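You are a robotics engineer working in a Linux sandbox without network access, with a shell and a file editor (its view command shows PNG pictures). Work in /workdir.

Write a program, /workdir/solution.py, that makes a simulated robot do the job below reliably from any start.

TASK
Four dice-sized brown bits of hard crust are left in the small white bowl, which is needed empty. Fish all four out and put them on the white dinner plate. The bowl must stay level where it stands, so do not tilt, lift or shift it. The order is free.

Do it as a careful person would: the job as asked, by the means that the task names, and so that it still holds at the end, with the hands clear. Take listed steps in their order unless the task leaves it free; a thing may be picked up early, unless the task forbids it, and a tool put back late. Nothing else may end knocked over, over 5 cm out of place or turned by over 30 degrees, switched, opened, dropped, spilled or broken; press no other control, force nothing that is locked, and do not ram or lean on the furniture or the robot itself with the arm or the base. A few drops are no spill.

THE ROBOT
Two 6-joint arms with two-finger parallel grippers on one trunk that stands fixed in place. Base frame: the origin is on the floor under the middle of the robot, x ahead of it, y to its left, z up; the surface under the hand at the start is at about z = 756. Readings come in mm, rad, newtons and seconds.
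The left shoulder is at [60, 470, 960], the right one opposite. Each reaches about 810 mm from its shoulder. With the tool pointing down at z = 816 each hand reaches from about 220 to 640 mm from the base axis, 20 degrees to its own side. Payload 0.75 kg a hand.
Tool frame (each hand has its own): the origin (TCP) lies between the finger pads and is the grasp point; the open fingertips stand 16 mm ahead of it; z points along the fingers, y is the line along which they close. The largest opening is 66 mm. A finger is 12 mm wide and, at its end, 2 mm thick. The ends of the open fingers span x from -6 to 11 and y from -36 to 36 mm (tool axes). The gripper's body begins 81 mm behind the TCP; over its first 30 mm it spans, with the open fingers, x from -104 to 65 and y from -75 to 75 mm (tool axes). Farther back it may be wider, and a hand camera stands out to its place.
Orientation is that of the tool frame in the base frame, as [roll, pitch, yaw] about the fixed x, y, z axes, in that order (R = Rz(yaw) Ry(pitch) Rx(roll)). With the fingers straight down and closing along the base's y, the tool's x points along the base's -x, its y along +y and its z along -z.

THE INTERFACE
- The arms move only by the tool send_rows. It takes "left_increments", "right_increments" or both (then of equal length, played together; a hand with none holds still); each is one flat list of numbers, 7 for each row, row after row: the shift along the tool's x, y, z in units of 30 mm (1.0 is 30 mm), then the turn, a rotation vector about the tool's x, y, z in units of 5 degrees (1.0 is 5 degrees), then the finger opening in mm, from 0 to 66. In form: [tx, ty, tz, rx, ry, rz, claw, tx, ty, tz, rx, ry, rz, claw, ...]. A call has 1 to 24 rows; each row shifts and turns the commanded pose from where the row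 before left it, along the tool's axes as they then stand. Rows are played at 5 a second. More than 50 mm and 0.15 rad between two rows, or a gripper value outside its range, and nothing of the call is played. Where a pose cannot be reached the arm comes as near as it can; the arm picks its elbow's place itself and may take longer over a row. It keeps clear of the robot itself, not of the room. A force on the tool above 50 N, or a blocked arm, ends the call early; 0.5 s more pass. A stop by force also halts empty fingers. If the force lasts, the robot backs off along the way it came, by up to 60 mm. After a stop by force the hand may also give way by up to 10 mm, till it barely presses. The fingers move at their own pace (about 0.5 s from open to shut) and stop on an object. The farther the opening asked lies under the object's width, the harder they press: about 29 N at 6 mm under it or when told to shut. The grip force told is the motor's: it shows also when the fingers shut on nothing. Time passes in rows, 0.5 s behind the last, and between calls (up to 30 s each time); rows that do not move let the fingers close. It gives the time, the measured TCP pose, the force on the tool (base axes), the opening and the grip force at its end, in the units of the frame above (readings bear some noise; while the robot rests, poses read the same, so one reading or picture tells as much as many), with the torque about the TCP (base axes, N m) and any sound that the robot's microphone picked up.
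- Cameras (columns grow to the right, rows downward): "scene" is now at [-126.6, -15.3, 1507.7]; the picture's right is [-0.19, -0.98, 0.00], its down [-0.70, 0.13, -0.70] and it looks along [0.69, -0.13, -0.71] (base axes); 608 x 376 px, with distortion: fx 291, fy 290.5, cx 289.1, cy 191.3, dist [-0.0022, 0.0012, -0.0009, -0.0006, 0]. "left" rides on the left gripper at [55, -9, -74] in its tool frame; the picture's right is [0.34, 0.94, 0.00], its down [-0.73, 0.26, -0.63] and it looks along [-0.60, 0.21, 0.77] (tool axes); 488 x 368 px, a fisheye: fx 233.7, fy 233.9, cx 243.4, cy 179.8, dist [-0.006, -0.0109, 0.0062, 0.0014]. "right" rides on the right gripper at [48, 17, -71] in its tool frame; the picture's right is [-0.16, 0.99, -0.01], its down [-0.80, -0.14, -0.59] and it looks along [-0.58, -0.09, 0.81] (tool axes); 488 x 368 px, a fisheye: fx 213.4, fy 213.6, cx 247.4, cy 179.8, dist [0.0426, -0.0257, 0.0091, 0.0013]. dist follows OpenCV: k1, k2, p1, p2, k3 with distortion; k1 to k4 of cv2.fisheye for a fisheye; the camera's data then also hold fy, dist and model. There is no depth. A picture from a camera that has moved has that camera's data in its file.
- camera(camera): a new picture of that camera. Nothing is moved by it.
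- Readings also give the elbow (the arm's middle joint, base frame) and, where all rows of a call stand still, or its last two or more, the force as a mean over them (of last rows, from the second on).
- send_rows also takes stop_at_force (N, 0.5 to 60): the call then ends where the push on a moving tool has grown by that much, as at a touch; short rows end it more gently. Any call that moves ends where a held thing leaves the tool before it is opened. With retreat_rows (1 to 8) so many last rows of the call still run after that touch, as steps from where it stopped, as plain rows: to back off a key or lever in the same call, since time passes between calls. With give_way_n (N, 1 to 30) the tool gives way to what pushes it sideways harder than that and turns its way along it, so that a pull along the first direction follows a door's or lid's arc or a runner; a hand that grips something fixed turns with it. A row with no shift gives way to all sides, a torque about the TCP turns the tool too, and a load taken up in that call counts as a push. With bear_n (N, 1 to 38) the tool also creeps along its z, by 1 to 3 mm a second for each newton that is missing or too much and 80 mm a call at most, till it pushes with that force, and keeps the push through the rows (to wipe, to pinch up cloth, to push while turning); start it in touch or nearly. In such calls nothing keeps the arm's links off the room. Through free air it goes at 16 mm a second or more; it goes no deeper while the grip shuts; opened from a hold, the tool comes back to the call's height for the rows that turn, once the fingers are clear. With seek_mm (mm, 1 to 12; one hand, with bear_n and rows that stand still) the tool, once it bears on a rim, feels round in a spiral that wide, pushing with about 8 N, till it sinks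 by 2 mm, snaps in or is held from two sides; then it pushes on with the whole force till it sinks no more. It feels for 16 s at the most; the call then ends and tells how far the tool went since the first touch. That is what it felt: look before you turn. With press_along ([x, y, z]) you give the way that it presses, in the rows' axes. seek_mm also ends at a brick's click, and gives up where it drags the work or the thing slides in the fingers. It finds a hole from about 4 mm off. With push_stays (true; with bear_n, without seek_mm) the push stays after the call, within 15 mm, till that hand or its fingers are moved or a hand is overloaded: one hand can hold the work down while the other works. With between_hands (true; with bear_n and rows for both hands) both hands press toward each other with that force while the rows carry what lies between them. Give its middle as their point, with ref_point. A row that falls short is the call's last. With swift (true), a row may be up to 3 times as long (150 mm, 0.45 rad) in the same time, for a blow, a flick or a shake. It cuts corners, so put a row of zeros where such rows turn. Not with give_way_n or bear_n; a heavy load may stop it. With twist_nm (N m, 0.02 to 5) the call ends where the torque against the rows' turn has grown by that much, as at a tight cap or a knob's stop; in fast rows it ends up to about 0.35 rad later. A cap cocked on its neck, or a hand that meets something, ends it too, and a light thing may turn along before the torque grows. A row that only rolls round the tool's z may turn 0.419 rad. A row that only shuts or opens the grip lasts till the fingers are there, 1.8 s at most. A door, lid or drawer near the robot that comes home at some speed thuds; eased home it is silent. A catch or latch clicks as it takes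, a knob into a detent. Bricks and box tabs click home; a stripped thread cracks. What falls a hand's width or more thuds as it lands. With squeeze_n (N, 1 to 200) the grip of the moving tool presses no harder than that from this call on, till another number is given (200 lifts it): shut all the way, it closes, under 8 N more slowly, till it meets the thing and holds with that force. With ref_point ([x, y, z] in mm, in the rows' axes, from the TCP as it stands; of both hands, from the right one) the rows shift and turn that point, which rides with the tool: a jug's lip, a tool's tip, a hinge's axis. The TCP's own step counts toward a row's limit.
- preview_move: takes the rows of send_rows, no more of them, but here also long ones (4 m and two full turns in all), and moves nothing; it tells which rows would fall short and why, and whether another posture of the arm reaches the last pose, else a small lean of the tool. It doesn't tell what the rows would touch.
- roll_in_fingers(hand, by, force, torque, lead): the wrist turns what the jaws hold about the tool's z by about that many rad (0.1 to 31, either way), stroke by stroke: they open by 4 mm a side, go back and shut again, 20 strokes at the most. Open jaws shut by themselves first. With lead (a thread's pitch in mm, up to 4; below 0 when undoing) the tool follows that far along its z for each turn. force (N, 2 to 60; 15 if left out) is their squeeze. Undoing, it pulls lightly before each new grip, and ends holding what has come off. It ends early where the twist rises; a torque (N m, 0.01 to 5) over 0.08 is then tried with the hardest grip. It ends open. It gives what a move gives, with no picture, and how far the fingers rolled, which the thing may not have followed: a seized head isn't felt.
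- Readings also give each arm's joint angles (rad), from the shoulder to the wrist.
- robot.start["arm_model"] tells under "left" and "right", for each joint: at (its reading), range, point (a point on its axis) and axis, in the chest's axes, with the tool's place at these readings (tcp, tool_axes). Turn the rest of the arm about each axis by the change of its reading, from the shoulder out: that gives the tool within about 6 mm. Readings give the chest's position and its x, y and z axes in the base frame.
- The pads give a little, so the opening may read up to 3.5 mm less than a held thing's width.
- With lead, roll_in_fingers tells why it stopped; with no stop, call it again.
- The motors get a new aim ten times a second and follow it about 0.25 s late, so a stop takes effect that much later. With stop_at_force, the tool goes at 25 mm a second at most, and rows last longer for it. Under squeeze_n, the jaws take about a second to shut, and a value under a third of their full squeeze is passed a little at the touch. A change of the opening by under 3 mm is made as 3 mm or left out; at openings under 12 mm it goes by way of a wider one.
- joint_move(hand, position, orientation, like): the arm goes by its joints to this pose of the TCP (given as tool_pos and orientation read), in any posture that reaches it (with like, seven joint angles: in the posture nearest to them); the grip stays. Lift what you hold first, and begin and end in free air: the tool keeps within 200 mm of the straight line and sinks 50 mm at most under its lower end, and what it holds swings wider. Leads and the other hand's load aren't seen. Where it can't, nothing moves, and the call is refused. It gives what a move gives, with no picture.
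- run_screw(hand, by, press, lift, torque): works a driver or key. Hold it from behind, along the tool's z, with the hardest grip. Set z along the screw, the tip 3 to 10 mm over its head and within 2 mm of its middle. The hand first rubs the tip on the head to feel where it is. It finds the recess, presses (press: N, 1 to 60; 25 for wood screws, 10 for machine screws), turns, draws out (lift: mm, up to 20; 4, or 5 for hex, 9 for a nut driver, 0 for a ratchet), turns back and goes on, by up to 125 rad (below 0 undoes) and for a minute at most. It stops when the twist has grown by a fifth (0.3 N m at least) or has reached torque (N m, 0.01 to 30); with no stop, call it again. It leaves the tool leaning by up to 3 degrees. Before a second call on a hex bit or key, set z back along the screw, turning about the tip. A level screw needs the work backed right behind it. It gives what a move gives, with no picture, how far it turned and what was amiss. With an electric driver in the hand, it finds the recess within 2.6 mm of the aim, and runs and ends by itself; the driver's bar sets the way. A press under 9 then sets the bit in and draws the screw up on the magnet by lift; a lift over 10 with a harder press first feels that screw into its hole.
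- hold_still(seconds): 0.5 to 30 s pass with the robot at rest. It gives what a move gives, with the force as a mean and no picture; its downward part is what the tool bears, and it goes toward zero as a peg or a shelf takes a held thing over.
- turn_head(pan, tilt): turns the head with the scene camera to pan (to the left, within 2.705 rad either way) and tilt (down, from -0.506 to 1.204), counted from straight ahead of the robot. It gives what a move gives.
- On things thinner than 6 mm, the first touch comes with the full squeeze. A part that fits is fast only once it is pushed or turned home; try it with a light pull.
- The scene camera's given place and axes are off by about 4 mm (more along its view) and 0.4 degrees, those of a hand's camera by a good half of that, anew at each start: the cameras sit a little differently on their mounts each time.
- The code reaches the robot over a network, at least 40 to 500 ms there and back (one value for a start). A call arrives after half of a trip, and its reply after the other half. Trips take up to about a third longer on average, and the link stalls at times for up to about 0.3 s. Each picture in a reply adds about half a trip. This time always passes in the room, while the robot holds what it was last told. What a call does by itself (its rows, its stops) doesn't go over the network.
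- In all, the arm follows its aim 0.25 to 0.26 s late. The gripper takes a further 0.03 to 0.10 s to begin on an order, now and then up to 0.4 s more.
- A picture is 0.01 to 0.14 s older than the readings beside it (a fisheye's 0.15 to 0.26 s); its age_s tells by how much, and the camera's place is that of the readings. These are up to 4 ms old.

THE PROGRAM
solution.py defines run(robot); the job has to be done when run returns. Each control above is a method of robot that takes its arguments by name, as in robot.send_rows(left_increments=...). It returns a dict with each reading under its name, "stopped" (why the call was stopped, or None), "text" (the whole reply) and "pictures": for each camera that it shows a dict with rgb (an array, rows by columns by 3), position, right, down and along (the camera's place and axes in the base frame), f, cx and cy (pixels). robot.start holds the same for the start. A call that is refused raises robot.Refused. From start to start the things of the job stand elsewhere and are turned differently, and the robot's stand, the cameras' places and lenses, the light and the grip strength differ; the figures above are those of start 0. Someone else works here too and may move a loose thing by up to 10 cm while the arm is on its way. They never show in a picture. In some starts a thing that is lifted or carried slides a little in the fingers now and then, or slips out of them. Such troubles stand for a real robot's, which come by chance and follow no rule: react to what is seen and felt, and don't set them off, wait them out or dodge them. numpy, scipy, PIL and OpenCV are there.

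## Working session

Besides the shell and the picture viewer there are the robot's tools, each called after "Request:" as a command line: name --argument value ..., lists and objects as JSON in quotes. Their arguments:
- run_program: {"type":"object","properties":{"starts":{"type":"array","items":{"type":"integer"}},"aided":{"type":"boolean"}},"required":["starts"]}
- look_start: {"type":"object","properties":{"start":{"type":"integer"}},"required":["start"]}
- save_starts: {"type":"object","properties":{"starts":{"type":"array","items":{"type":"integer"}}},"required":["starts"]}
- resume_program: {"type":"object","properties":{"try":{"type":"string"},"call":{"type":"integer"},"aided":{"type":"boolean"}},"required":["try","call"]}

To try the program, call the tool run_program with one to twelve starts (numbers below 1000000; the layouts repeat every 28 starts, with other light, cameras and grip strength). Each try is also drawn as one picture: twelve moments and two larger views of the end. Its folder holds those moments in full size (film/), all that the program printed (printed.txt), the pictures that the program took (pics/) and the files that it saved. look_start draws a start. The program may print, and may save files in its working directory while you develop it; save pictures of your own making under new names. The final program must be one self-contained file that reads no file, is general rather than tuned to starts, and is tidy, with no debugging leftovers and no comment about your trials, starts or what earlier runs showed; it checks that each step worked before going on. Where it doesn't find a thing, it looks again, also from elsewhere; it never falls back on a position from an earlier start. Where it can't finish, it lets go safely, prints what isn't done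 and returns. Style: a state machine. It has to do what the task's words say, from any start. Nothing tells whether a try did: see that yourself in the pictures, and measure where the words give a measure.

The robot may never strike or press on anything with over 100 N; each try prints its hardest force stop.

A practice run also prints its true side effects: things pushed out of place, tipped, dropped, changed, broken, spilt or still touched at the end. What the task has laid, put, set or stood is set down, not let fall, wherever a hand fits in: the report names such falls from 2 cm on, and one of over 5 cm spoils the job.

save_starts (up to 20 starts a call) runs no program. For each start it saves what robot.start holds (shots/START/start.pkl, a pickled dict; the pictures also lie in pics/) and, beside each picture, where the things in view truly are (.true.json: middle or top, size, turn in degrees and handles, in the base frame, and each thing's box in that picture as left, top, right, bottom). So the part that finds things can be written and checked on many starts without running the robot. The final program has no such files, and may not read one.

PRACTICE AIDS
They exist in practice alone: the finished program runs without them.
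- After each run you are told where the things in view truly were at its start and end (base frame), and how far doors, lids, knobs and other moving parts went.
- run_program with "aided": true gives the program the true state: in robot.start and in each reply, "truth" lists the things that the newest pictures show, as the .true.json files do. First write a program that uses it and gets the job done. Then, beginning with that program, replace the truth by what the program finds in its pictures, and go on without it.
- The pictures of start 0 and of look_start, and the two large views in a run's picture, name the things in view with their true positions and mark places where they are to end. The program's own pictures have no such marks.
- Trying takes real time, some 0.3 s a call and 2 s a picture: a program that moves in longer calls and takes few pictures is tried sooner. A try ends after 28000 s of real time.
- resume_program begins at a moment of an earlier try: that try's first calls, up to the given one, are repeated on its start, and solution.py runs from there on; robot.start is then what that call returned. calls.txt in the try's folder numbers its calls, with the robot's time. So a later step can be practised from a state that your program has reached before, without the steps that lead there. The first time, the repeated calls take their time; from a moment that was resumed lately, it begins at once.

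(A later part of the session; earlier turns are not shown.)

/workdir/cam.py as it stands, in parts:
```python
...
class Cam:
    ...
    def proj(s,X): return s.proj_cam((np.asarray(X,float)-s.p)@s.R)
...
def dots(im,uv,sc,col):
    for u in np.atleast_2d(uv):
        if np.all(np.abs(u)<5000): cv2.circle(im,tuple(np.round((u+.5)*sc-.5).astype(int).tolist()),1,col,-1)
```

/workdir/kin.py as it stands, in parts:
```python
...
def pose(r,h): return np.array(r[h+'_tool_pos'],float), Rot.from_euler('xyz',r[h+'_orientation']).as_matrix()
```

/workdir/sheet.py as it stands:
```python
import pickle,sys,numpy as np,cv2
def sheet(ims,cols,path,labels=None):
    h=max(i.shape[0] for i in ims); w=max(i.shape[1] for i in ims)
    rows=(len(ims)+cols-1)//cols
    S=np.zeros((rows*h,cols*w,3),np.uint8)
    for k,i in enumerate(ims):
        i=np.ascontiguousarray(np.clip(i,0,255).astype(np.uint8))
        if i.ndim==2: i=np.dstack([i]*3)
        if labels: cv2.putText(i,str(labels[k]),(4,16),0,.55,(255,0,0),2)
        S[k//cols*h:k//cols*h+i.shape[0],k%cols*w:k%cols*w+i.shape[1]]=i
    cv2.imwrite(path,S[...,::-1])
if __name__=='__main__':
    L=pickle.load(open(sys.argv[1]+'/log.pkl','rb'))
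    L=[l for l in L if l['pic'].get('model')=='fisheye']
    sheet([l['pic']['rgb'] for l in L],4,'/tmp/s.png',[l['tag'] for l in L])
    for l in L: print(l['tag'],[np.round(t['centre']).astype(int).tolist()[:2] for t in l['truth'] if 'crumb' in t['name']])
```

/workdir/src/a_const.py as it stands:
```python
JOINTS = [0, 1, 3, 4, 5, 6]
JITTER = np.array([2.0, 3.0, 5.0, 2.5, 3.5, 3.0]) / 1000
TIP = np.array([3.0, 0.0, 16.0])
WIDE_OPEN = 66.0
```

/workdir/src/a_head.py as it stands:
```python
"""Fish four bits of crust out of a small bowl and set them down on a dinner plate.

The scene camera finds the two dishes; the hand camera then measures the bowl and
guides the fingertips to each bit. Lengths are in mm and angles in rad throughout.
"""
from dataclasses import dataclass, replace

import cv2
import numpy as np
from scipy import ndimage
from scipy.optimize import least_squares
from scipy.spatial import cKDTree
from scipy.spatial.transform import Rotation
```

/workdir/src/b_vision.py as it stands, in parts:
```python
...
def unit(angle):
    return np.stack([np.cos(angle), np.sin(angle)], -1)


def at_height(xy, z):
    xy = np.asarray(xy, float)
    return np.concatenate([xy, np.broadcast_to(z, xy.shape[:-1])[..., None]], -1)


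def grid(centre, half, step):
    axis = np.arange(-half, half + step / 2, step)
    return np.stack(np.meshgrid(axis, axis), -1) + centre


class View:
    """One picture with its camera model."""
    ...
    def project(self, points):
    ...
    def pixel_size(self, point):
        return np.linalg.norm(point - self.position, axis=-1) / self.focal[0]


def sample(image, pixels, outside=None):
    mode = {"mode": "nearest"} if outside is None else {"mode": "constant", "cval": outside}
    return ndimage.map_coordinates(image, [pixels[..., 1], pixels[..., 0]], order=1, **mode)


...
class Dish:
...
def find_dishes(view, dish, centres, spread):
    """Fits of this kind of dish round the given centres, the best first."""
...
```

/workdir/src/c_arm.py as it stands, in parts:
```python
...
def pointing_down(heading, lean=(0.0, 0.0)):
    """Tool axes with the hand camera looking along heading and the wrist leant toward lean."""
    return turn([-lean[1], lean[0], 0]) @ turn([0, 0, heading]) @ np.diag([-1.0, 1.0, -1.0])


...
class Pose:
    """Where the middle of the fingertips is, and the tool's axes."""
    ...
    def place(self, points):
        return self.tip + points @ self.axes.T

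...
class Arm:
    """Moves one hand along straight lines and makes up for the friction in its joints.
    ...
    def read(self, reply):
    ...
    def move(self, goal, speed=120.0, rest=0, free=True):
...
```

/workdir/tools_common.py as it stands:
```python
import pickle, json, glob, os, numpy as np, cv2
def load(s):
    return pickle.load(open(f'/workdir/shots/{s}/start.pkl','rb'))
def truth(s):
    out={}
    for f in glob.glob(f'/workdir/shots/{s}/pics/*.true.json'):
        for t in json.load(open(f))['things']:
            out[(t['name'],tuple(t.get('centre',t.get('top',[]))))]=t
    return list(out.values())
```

View /tmp/s.png

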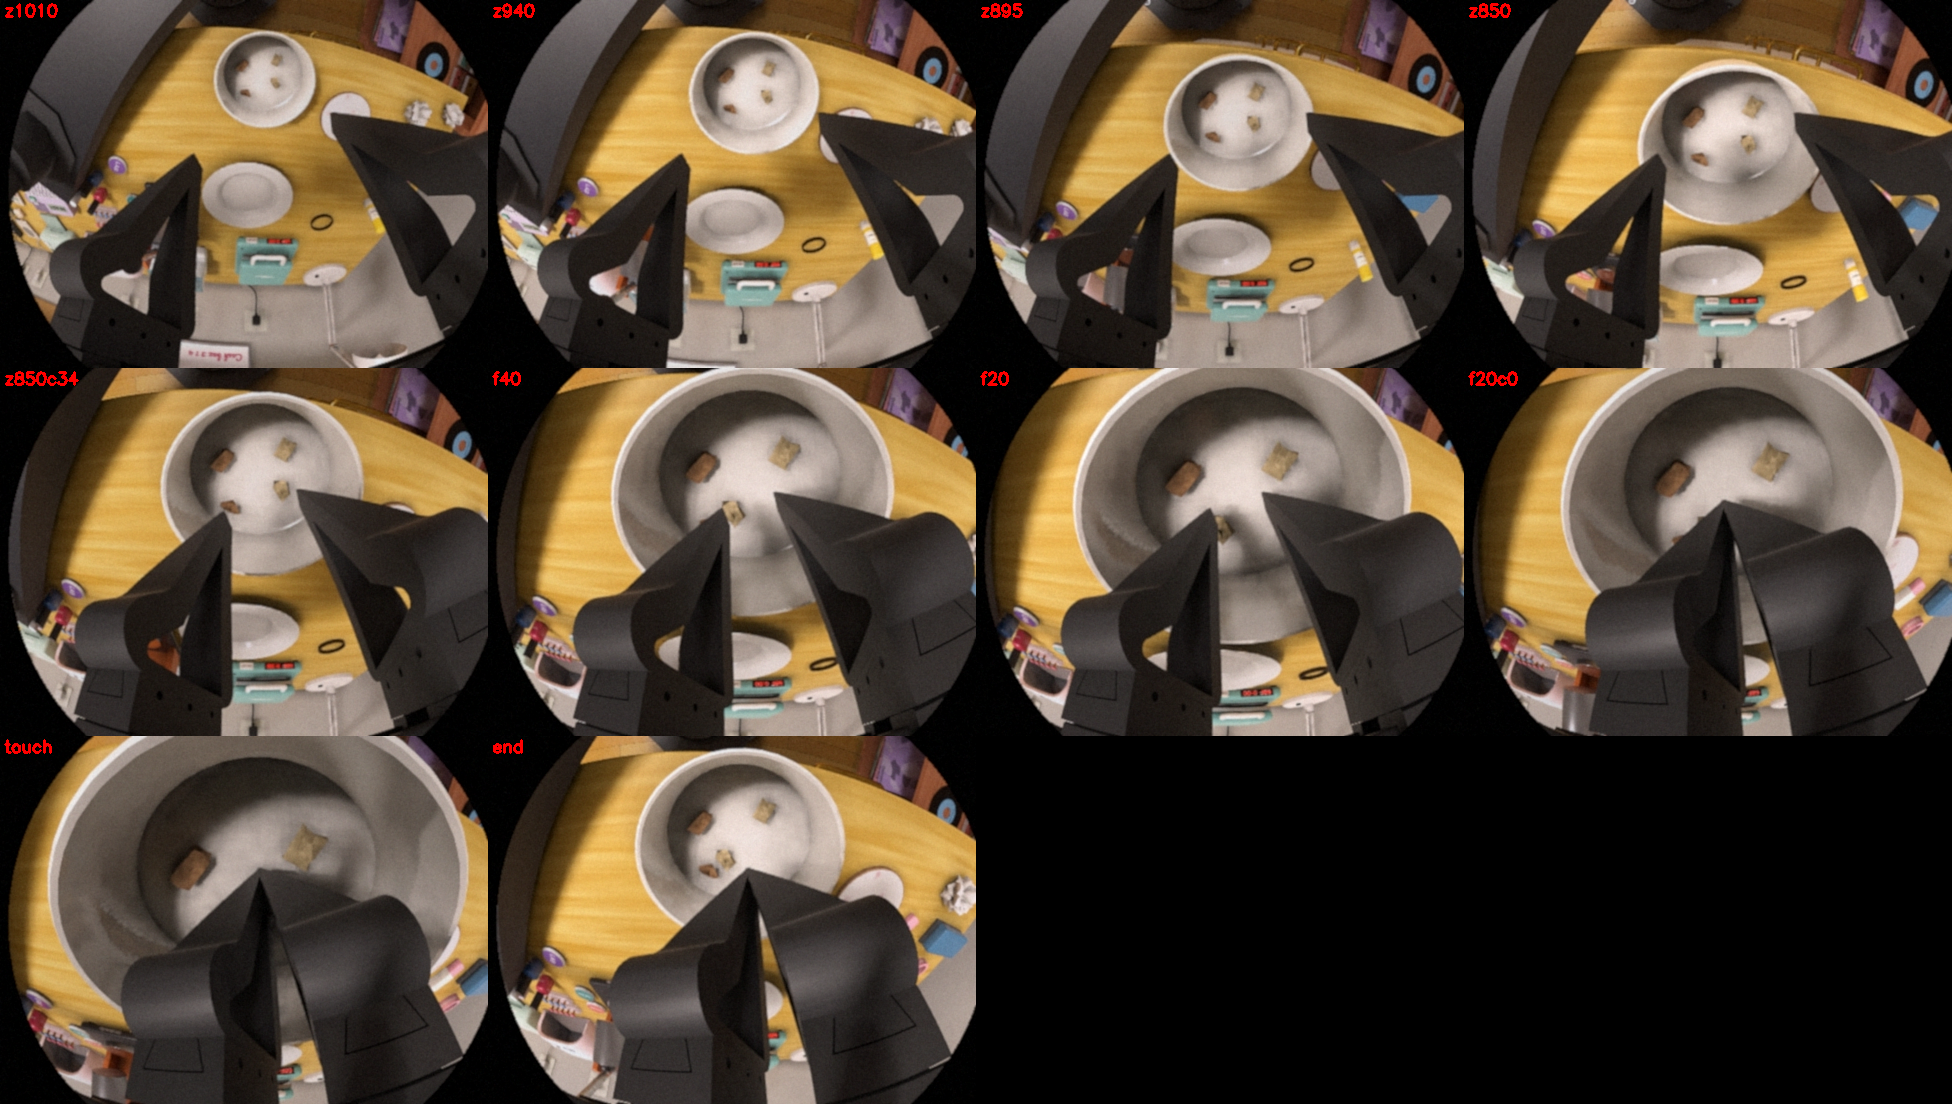

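```bash
cd /workdir && cat > /tmp/v.py <<'EOF'
import sys; sys.path.insert(0,'/workdir')
from tools_common import *
from sheet import sheet
from cam import *
ims=[];S=[10,2,4,12,25,1]
for s in S:
    st=load(s); c=Cam(st['pictures']['scene']); T=truth(s)
    p=np.mean([t['centre'] for t in T if t['name'] in('small bowl','dinner plate')],0)
    u=c.proj(p).astype(int); im=cv2.copyMakeBorder(c.rgb,200,200,200,200,0)
    ims.append(cv2.resize(im[u[1]+200-95:u[1]+200+65,u[0]+200-105:u[0]+200+105],None,fx=3,fy=3,interpolation=cv2.INTER_CUBIC))
sheet(ims,3,'/tmp/s.png',S)
print([ (t['name'],t['size']) for t in truth(10)])
EOF
python3 /tmp/v.py
```

```text
Traceback (most recent call last):
  File "/tmp/v.py", line 12, in <module>
    print([ (t['name'],t['size']) for t in truth(10)])
                       ~^^^^^^^^
KeyError: 'size'
```

View /tmp/s.png

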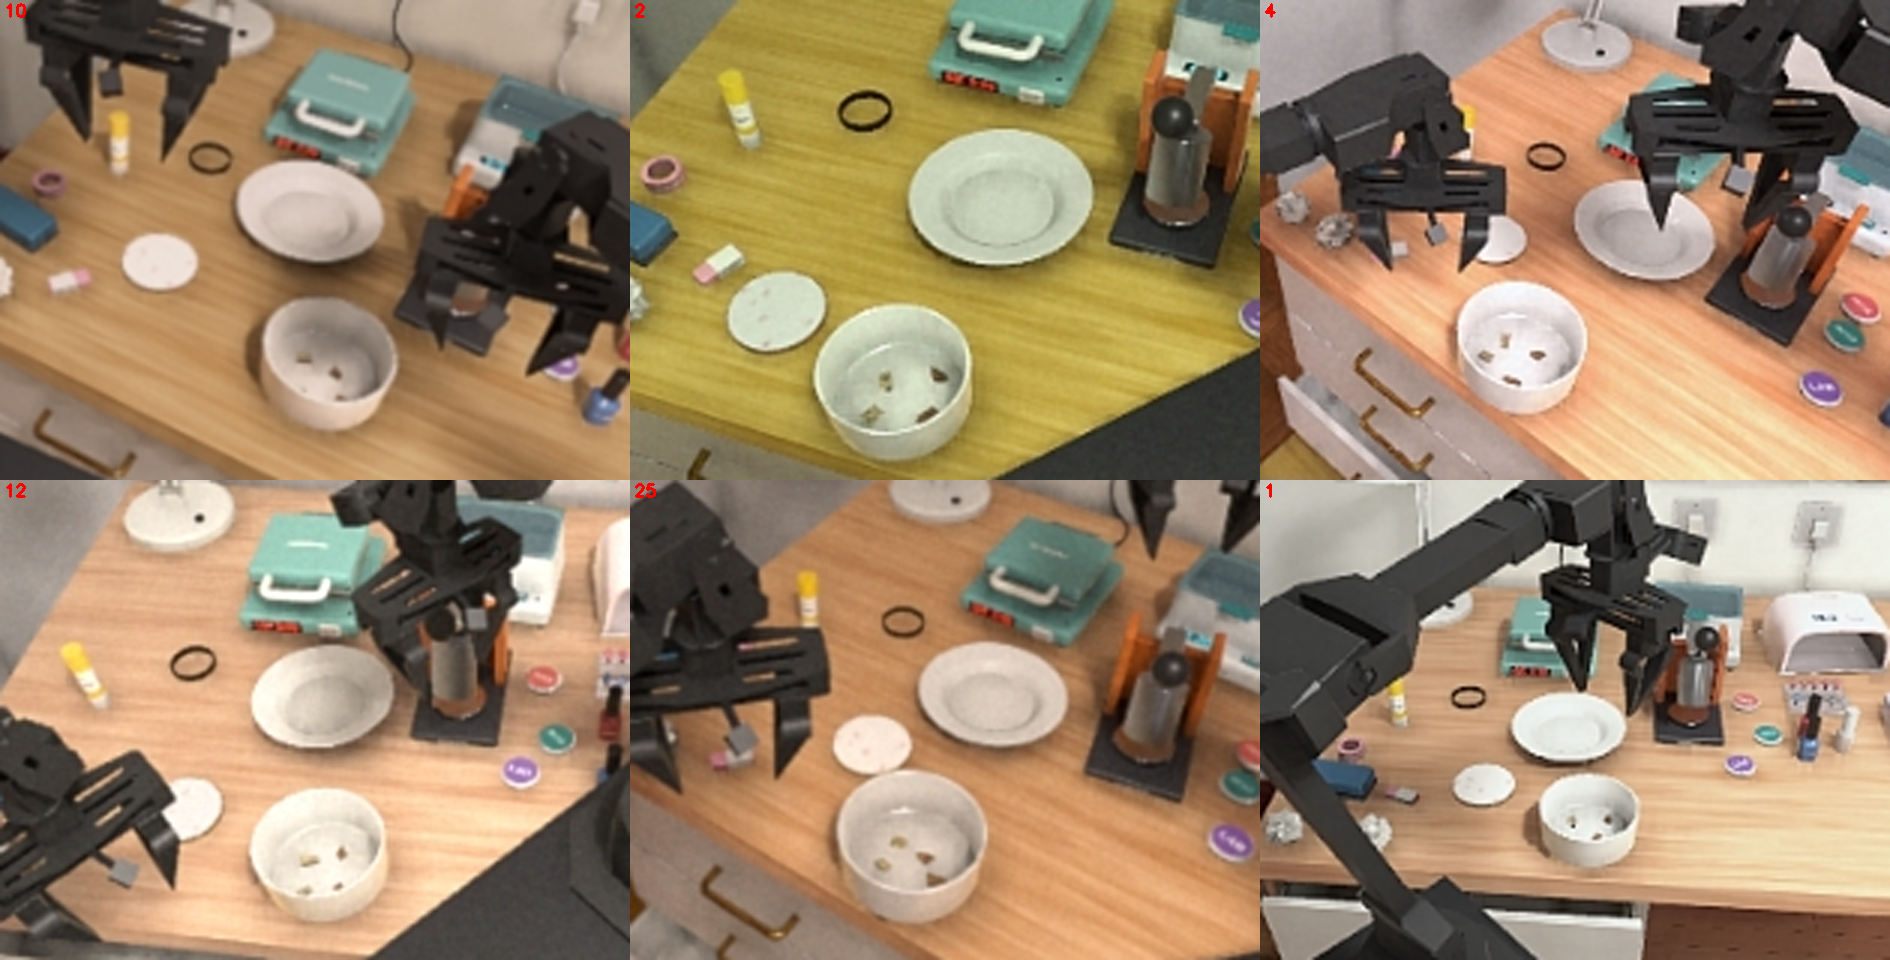

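```bash
cd /workdir && cat > /tmp/v.py <<'EOF'
import sys,pickle; sys.path.insert(0,'/workdir')
from sheet import sheet
from cam import dots
exec(''.join(open('src/'+f).read() for f in ['a_head.py','a_const.py','b_vision.py','c_arm.py']))
FINGER=np.array([(0,-5,5.5,1.2),(45,-24,15.5,22.2),(52,-27,22,25.3),(58,-30,24,25.3),(68,-30,20,25.3),(90,-30,20,25.3)])
def finger(opening,side,hs):
    b,f,t=[np.interp(hs,FINGER[:,0],FINGER[:,i]) for i in (1,2,3)]
    return np.concatenate([np.c_[x,side*(opening/2+y),-hs] for x in (b,f) for y in (0*t,t)])
ims=[];z=[]
for run in ['006_start1','006_start2']:
  for l in pickle.load(open(f'runs/{run}/log.pkl','rb')):
    if l['tag'] in('z850','f40','f20c0'):
        v=View(l['pic']); h=l['h']; r=l['r']
        ax=Rotation.from_euler('xyz',r[h+'_orientation']).as_matrix(); P=Pose(np.array(r[h+'_tool_pos'])+ax@TIP,ax)
        im=cv2.resize(np.asarray(l['pic']['rgb']),None,fx=1.3,fy=1.3)
        big=cv2.resize(np.asarray(l['pic']['rgb']),None,fx=4,fy=4,interpolation=cv2.INTER_CUBIC)
        for s in(-1,1):
            u=v.project(P.place(finger(r[h+'_opening'],s,np.arange(0,91,2.)))); dots(im,u,1.3,(0,255,0)); dots(big,u,4,(0,255,0))
        ims.append(im); c=(v.project(P.tip)*4).astype(int); z.append(big[c[1]-130:c[1]+200,c[0]-317:c[0]+317])
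        print(r[h+'_opening'],(v.position-P.tip)@ax)
sheet(ims,3,'/tmp/s.png'); sheet(z,3,'/tmp/z.png')
EOF
python3 /tmp/v.py
```

```text
65.9 [ 46.24369126 -19.22724466 -86.43303155]
24.1 [ 46.25573215 -19.16983164 -86.24920216]
0.0 [ 45.70900224 -19.30390564 -86.38843888]
66.1 [ 46.86650713   9.15388959 -86.43321498]
24.1 [ 46.54707802   9.04485163 -86.21372885]
0.0 [ 46.53167877   9.07428764 -86.59383898]
```

View /tmp/s.png

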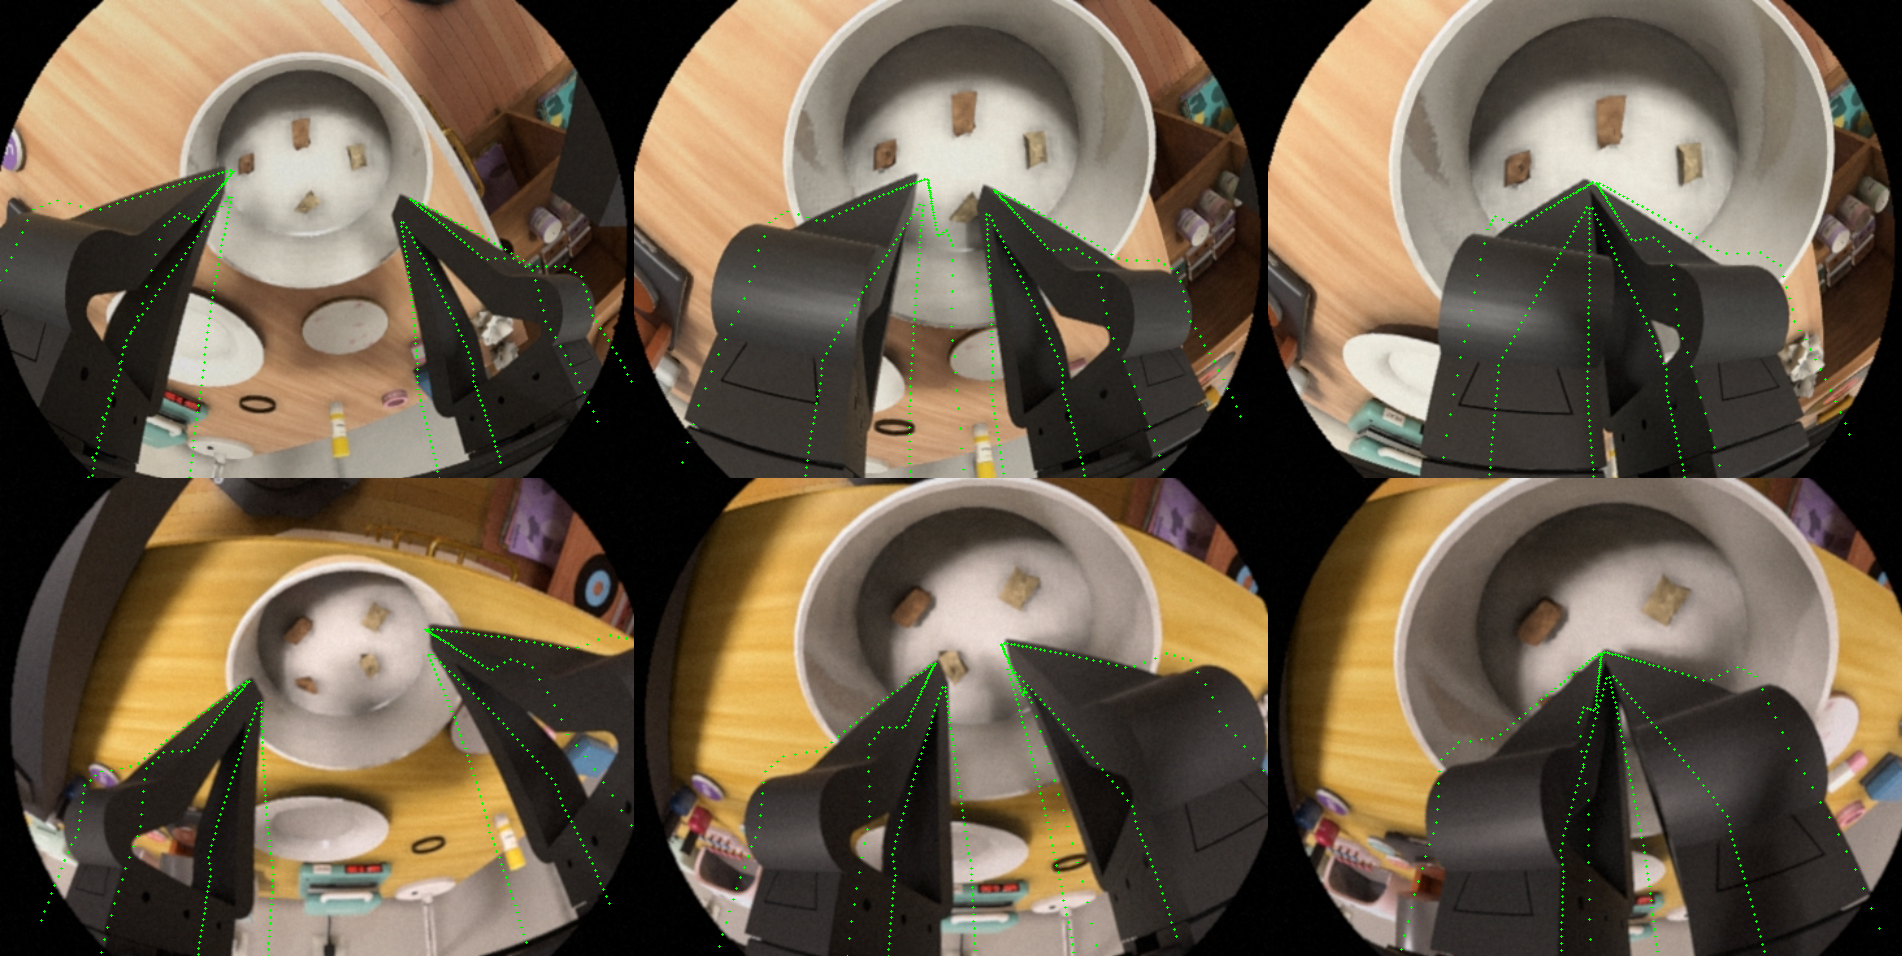

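View /tmp/z.png

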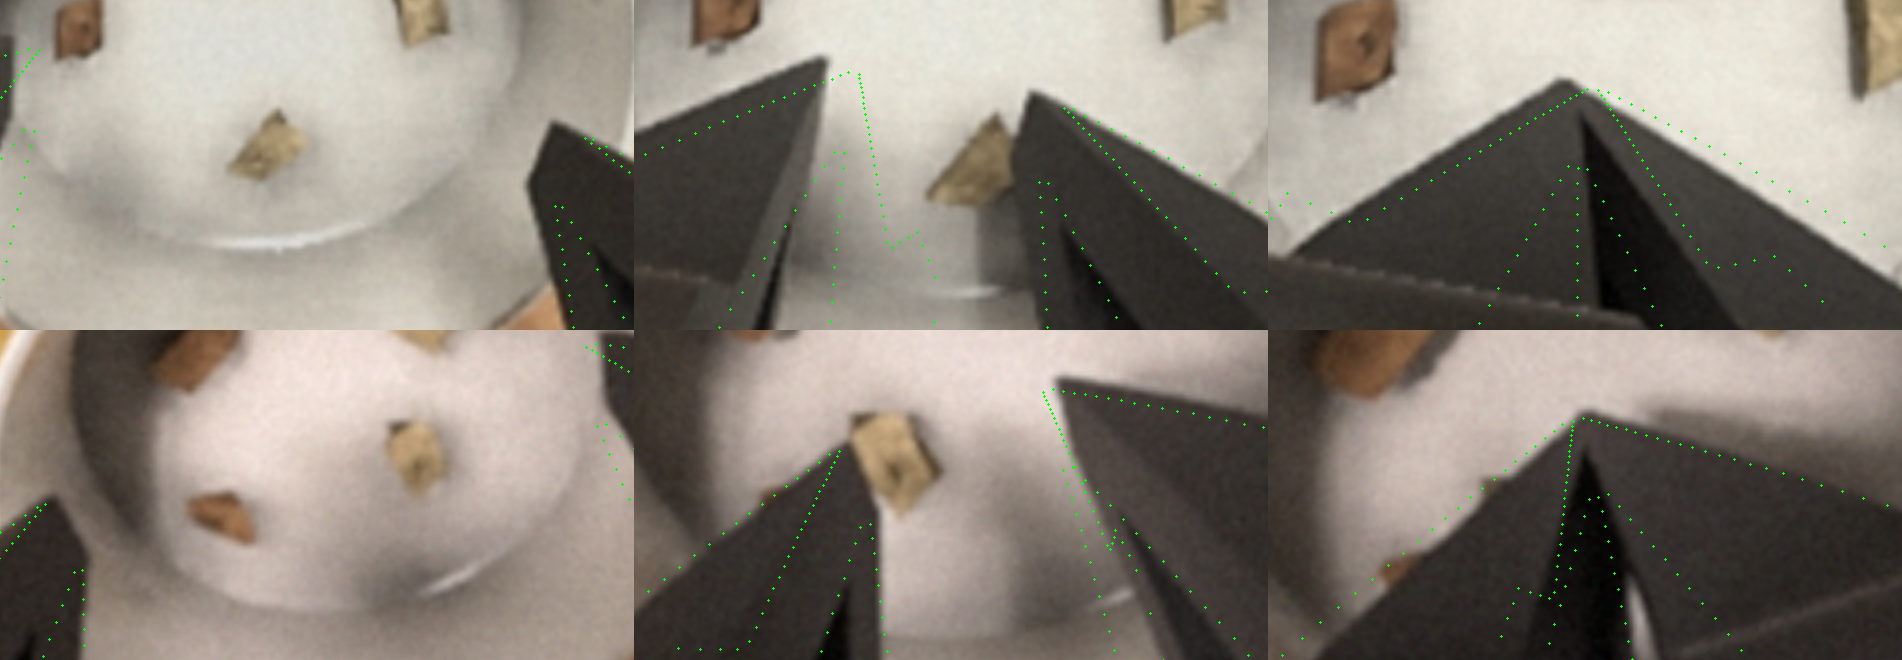

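```bash
cd /workdir && cat > src/a_const.py <<'EOF'
JOINTS = [0, 1, 3, 4, 5, 6]
JITTER = np.array([2.0, 3.0, 5.0, 2.5, 3.5, 3.0]) / 1000
TIP = np.array([3.0, 0.0, 16.0])
WIDE_OPEN = 66.0
# Sections of a finger: height over its tip, back edge, front edge, thickness.
FINGER = np.array([(0, -5, 5.5, 1.2), (45, -24, 15.5, 22.2), (52, -27, 22, 25.3), (58, -30, 25, 25.3),
                   (68, -30, 23, 25.3), (90, -30, 20, 25.3)])
BITS = 4
BIT_HEIGHT = 8.0
BIT_AREA = 200.0
DARK = 65
EOF
sed -i '1d' src/b_vision.py
cat > src/d_bits.py <<'EOF'


def finger_corners(opening, heights):
    """Corners of both fingers' sections from the fingertips, in tool axes: side, height, corner."""
    back, front, thick = (np.interp(heights, FINGER[:, 0], column) for column in FINGER.T[1:])
    one = np.stack([np.stack([x, opening / 2 + y, -heights], -1)
                    for x in (back, front) for y in (0 * thick, thick)], 1)
    return np.array([one * [1, -1, 1], one])


def finger_mask(view, pose, opening):
    mask = np.zeros(view.light.shape, np.uint8)
    for sections in view.project(pose.place(finger_corners(opening, np.linspace(0, 90, 15)))):
        for pair in zip(sections, sections[1:]):
            cv2.fillConvexPoly(mask, cv2.convexHull(np.int32(np.concatenate(pair) * 16)), 1, shift=4)
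    return mask.astype(np.float32)


def camera_error(view, pose, opening):
    """How far, in tool axes, the camera sits from its given place, judged by the fingertips."""
    tips = view.project(pose.place(finger_corners(opening, np.zeros(1)))).reshape(-1, 2)
    (left, top), (right, bottom) = np.int32(tips.min(0)) - 16, np.int32(tips.max(0)) + [16, 4]
    model = finger_mask(view, pose, opening)[top:bottom, left:right]
    light = view.light[top - 15:bottom + 15, left - 15:right + 15]
    dark, bright = np.percentile(light, [8, 70])
    seen = np.clip((light - dark) / (bright - dark + 1), 0.2, 0.6).astype(np.float32)
    _, match, _, at = cv2.minMaxLoc(cv2.matchTemplate(-seen, model, cv2.TM_CCOEFF_NORMED))
    shift = view.axes[:, :2] @ (15 - np.array(at)) * view.pixel_size(pose.tip)
    return shift @ pose.axes, match


@dataclass
class Bit:
    """The points of a bit's footprint."""
    points: np.ndarray

    @property
    def xy(self):
        return self.points.mean(0)


def blobs(mask, xy, step):
    labels, count = ndimage.label(mask)
    found = []
    for label in range(1, count + 1):
        points = xy[labels == label]
        area = len(points) * step ** 2
        if area > 0.25 * BIT_AREA:
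            found.append(Bit(points))
    return found


def find_bits(view, centre, radius, floor, dbg=None):
    """Brown things on a white floor; a footprint is what the outlines at two heights share."""
    step = 0.5
    xy = grid(centre, radius, step)
    low, high = (view.project(at_height(xy, floor + part * BIT_HEIGHT)) for part in (0.25, 0.75))
    pale = np.maximum(sample(view.pale, low), sample(view.pale, high))
    seen = (sample(view.hidden, low, 1.0) < 0.5) & (np.linalg.norm(xy - centre, axis=-1) < radius)
    brown = (np.median(pale[seen]) - pale) * seen
    peak = ndimage.maximum_filter(ndimage.uniform_filter(brown, 9), 21)
    mask = ndimage.binary_fill_holes((brown > 0.45 * peak) & (peak > 0.16))
    mask = ndimage.binary_opening(mask, iterations=3)
    if dbg is not None: dbg.update(brown=brown,mask=mask,rgb=np.dstack([sample(view.rgb[...,i],(low+high)/2) for i in range(3)]))
    return blobs(mask, xy, step)
EOF
cat > lib.py <<'EOF'
import sys,pickle,glob
from sheet import sheet
from cam import dots
exec(''.join(open(f).read() for f in ['/workdir/src/a_head.py']+[f for f in sorted(glob.glob('/workdir/src/*.py')) if 'head' not in f]))
np.set_printoptions(suppress=True,linewidth=200,precision=1)
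def pose_of(l):
    h=l['h']; r=l['r']; ax=Rotation.from_euler('xyz',r[h+'_orientation']).as_matrix(); return Pose(np.array(r[h+'_tool_pos'])+ax@TIP,ax),r[h+'_opening']
def log(run): return pickle.load(open(f'/workdir/runs/{run}/log.pkl','rb'))
def tr(l,name): return [t for t in l['truth'] if name in t['name']]
EOF
cat > /tmp/v.py <<'EOF'
import sys; sys.path.insert(0,'/workdir')
from lib import *
ims=[]
for run in ['006_start1','006_start2']:
  L=log(run); tb=tr(L[0],'bowl')[0]; print(tb, tr(L[1],'crumb')[0]); R=tb['size'][0]/2; foot,rim=tb['foot_top_z']
  for l in L:
    if l['pic'].get('model')=='fisheye':
        v=View(l['pic']); P,o=pose_of(l); e,m=camera_error(v,P,o); v.position+=P.axes@e
        v.hidden=np.maximum(cv2.dilate(finger_mask(v,P,o),np.ones((3,3))),cv2.blur(v.light,(5,5))<15)
        b=find_dishes(v,Dish(None,R,rim,.8),grid(tb['centre'][:2],40,5).reshape(-1,2),.07)[0]
        d={}; B=find_bits(v,b.xy,60,foot+4,d)
        print(l['tag'],e,'%.2f'%m,'bowl',b.xy-tb['centre'][:2],'%.1f %.2f'%(b.radius-R,b.quality),[(len(x.points)//4,min((x.xy-t['centre'][:2] for t in tr(l,'crumb')),key=np.linalg.norm).round(0).tolist()) for x in B])
        if l['tag'] in('z940','z850','f40','f20'):
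            im=d['rgb'].copy(); im[d['mask']&~ndimage.binary_erosion(d['mask'])]=(0,255,0); ims+= [im,d['brown']*400+50]
sheet(ims,8,'/tmp/s.png')
EOF
python3 /tmp/v.py
```

```text
{'name': 'small bowl', 'centre': [404.0, 589.0, 787.0], 'size': [134.0, 128.0, 58.0], 'yaw': 145.0, 'tilt': 0, 'foot_top_z': [758.0, 816.0]} {'name': 'crumb of crust', 'centre': [403.0, 622.0, 766.0], 'size': [20.0, 12.0, 8.0], 'yaw': 53.0, 'tilt': 0, 'foot_top_z': [762.0, 770.0]}
z1010 [ 0.1  4.2 -0.8] 0.87 bowl [-2.6 29. ] 1.0 0.98 [(148, [1.0, -23.0]), (147, [-2.0, 28.0]), (83, [-2.0, 30.0]), (125, [-3.0, 31.0])]
z940 [ 0.4  3.7 -0.5] 0.83 bowl [-1.  21.6] 0.8 0.90 [(156, [-0.0, 19.0]), (153, [-1.0, 21.0]), (86, [-0.0, 21.0]), (134, [-1.0, 22.0])]
z895 [-0.1  3.3 -0.8] 0.95 bowl [-1.5 13.9] 0.9 1.00 [(166, [-1.0, 14.0]), (153, [-1.0, 16.0]), (94, [-2.0, 15.0]), (138, [-2.0, 15.0])]
z850 [-0.4  3.4 -1.1] 0.89 bowl [-2.4  9.7] 1.8 0.73 [(167, [-0.0, 9.0]), (151, [-0.0, 11.0]), (94, [-1.0, 9.0]), (131, [-1.0, 10.0])]
z850c34 [-0.4  3.8 -1.1] 0.94 bowl [-4.   9.9] 1.7 0.77 [(167, [-2.0, 9.0]), (147, [-1.0, 11.0]), (96, [-2.0, 10.0]), (130, [-2.0, 11.0])]
f40 [-0.3  4.3 -1.1] 0.85 bowl [-2.4  4. ] -2.2 0.67 [(164, [-2.0, 4.0]), (134, [-0.0, 6.0]), (99, [-3.0, 4.0]), (105, [-1.0, 5.0])]
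f20 [-0.3  4.3 -1.1] 0.86 bowl [-0.7  4.3] -2.3 0.47 [(157, [-2.0, 2.0]), (132, [1.0, 4.0]), (95, [-3.0, 1.0])]
f20c0 [ 0.4  3.7 -0.5] 0.98 bowl [-1.   0.7] -4.4 0.65 [(155, [-1.0, 1.0]), (131, [1.0, 3.0]), (94, [-3.0, 1.0])]
touch [ 0.   3.8 -0.8] 0.99 bowl [-3.  -0.4] -3.5 0.36 [(150, [-1.0, -1.0]), (123, [2.0, 1.0]), (92, [-2.0, -2.0])]
end [ 0.4  3.7 -0.5] 0.98 bowl [-2.3  6.7] -0.8 0.92 [(166, [-2.0, 8.0]), (145, [-1.0, 10.0]), (100, [-2.0, 8.0]), (55, [-6.0, 5.0])]
{'name': 'small bowl', 'centre': [320.0, -124.0, 791.0], 'size': [131.0, 125.0, 57.0], 'yaw': 70.0, 'tilt': 0, 'foot_top_z': [763.0, 819.0]} {'name': 'crumb of crust', 'centre': [323.0, -163.0, 771.0], 'size': [18.0, 12.0, 8.0], 'yaw': -130.0, 'tilt': 0, 'foot_top_z': [766.0, 775.0]}
z1010 [-0.1 -2.  -0.5] 0.88 bowl [-8.2  6.4] 1.0 0.99 [(81, [-9.0, 8.0]), (214, [-9.0, 6.0]), (130, [-9.0, 7.0]), (156, [-8.0, 6.0])]
z940 [-0.5 -2.1 -0.8] 0.81 bowl [-6.4  4. ] 0.5 1.00 [(86, [-8.0, 5.0]), (209, [-7.0, 3.0]), (133, [-7.0, 4.0]), (160, [-6.0, 4.0])]
z895 [-0.1 -2.  -0.5] 0.62 bowl [-6.1  2.4] -0.3 1.00 [(83, [-7.0, 4.0]), (204, [-7.0, 3.0]), (137, [-7.0, 2.0]), (159, [-6.0, 2.0]), (179, [-30.0, 15.0])]
z850 [ 0.6 -4.3 -0.5] 0.52 bowl [-7.  -0.4] -0.9 1.00 [(83, [-8.0, 2.0]), (210, [-7.0, 0.0]), (61, [-19.0, 4.0]), (141, [-8.0, -1.0]), (153, [-7.0, -1.0]), (102, [-27.0, 14.0])]
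z850c34 [ 0.2 -2.9 -0.5] 0.83 bowl [-4.9  0.8] -0.3 0.98 [(89, [-6.0, 3.0]), (229, [-5.0, 1.0]), (148, [-6.0, 0.0]), (170, [-4.0, 0.0]), (452, [-32.0, 12.0])]
f40 [-0.1 -2.  -0.5] 0.94 bowl [-3.1  0.7] -0.5 0.83 [(133, [-5.0, 1.0]), (218, [-3.0, 1.0]), (166, [-2.0, 0.0]), (122, [-32.0, 12.0])]
f20 [-0.3 -2.6 -0.8] 0.83 bowl [-2.1 -0.7] 0.4 0.62 [(55, [-2.0, 2.0]), (222, [-3.0, -0.0]), (283, [-16.0, 30.0]), (165, [-2.0, -1.0])]
f20c0 [ 0.4 -2.4 -0.2] 0.97 bowl [27.2 14.5] -3.5 0.21 [(164, [-2.0, -1.0])]
touch [-0.  -3.5 -0.8] 0.96 bowl [-1.7 -0.4] -0.3 0.62 [(752, [-12.0, -2.0]), (159, [-2.0, -2.0])]
end [ 0.2 -1.9 -0.2] 0.98 bowl [-5.3  1.9] -0.2 1.00 [(91, [-5.0, 4.0]), (153, [-6.0, 2.0]), (221, [-5.0, 2.0]), (507, [-40.0, 2.0]), (171, [-4.0, 2.0])]
```

View /tmp/s.png

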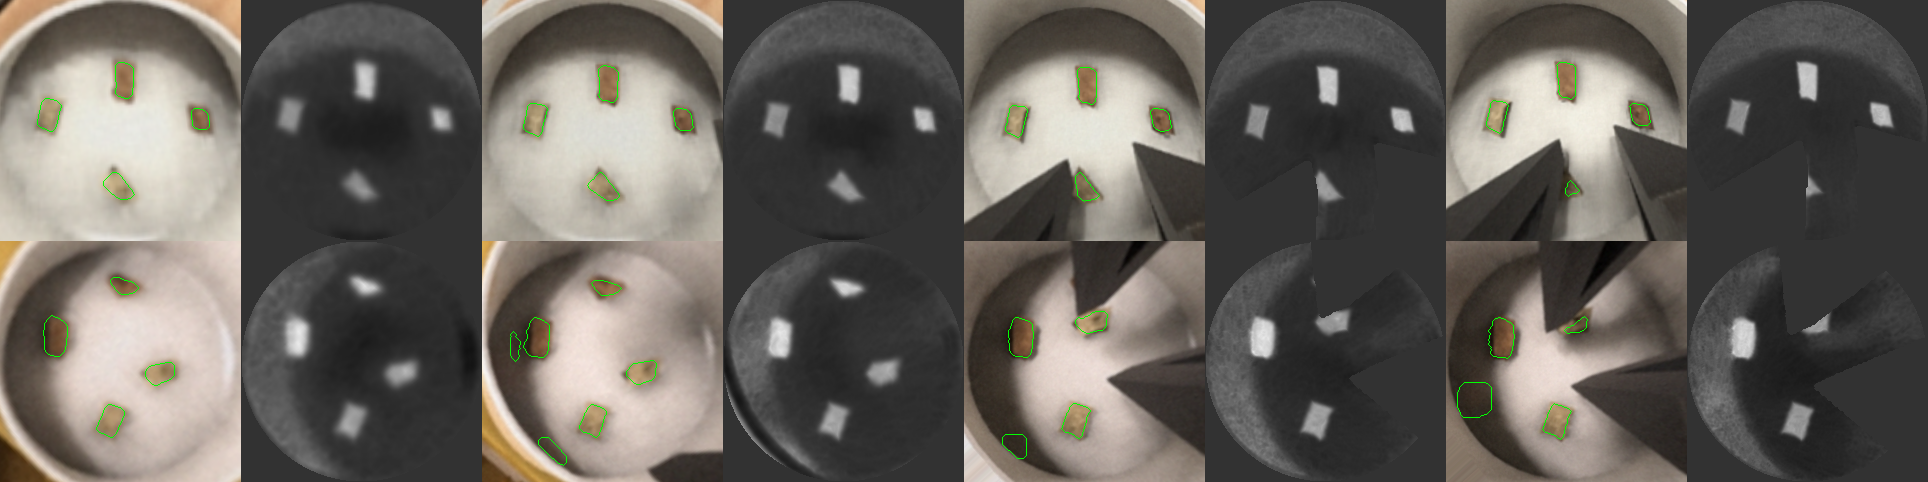

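```bash
cd /workdir && cat > exp5.py <<'EOF'

import pickle
np.set_printoptions(suppress=True,linewidth=200,precision=1)
def run(robot):
    LOG=[]
    T=robot.start['truth']
    v=View(robot.start['pictures']['scene'])
    G=grid([0,0],1200,7).reshape(-1,2); d=np.minimum(np.hypot(G[:,0]-60,G[:,1]-470),np.hypot(G[:,0]-60,G[:,1]+470)); G=G[(d<780)&(G[:,0]>200)]
    bowl=find_dishes(v,Dish(None,69,820,.8),G,.07)[0]
    d=np.linalg.norm(G-bowl.xy,axis=1)
    plate=find_dishes(v,Dish(None,93,784,0),G[(d>140)&(d<350)],.07)[0]
    arms=sorted([Arm(robot,s) for s in ('left','right')],key=lambda a:np.linalg.norm(a.shoulder-plate.xy))
    a,o=arms
    def pic(tag,c=None):
        r=robot.camera(camera=c or a.side); LOG.append(dict(tag=tag,h=a.side,pic=r['pictures'][c or a.side],truth=r.get('truth'),r=a.reply)); return View(r['pictures'][c or a.side])
    try:
        LOG.append(dict(tag='start',h=a.side,pic=robot.start['pictures']['scene'],truth=T,r=robot.start,bowl=vars(bowl),plate=vars(plate)))
        sg=np.sign(o.shoulder[1])
        if o.pose.tip[2]<940: o.move(Pose(at_height(o.pose.tip[:2]+[40,0],1030),pointing_down(0)))
        o.move(Pose(np.array([290,sg*350,1040]),pointing_down(-sg*.4)))
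        if a.pose.tip[2]<1010: a.move(Pose(at_height(a.pose.tip[:2],1020),pointing_down(0)))
        u=bowl.xy-a.shoulder; rad=np.arctan2(u[1],u[0]); w=plate.xy-bowl.xy; way=np.arctan2(w[1],w[0])
        a.claw=0
        a.move(Pose(at_height(bowl.xy,1020),pointing_down(way)),rest=2); pic('top')
        for head in (rad-1.5,rad,rad+1.3,rad+2.6):
            a.move(Pose(at_height(bowl.xy,950),pointing_down(head)),rest=2); pic('hi')
        a.claw=66
        for head,lean in ((min(rad+2.6,way+2),(0,0)),(way+.2,(0,0)),(way+.2,.3*unit(way+1.5)),(way+.2,.3*unit(way+3))):
            a.move(Pose(at_height(bowl.xy+10*unit(head),855),pointing_down(head,lean)),rest=2); pic('lo')
        u=plate.xy-a.shoulder; D=np.linalg.norm(u); lean=-u/D*np.clip((D-540)/230,0,.6)
        a.move(Pose(at_height((bowl.xy+plate.xy)/2+20*unit(way+1.57),930),pointing_down(way+.5,lean/2)),rest=2); pic('mid'); pic('mid','scene')
        for z in (900,850,805):
            a.move(Pose(at_height(plate.xy-15*u/D,z),pointing_down(way+.5,lean)),rest=2); pic('plate')
    finally:
        pickle.dump(LOG,open('log.pkl','wb'))
EOF
cat src/a_head.py src/a_const.py src/b_vision.py src/c_arm.py exp5.py > solution.py
```

```text
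(no output)
```

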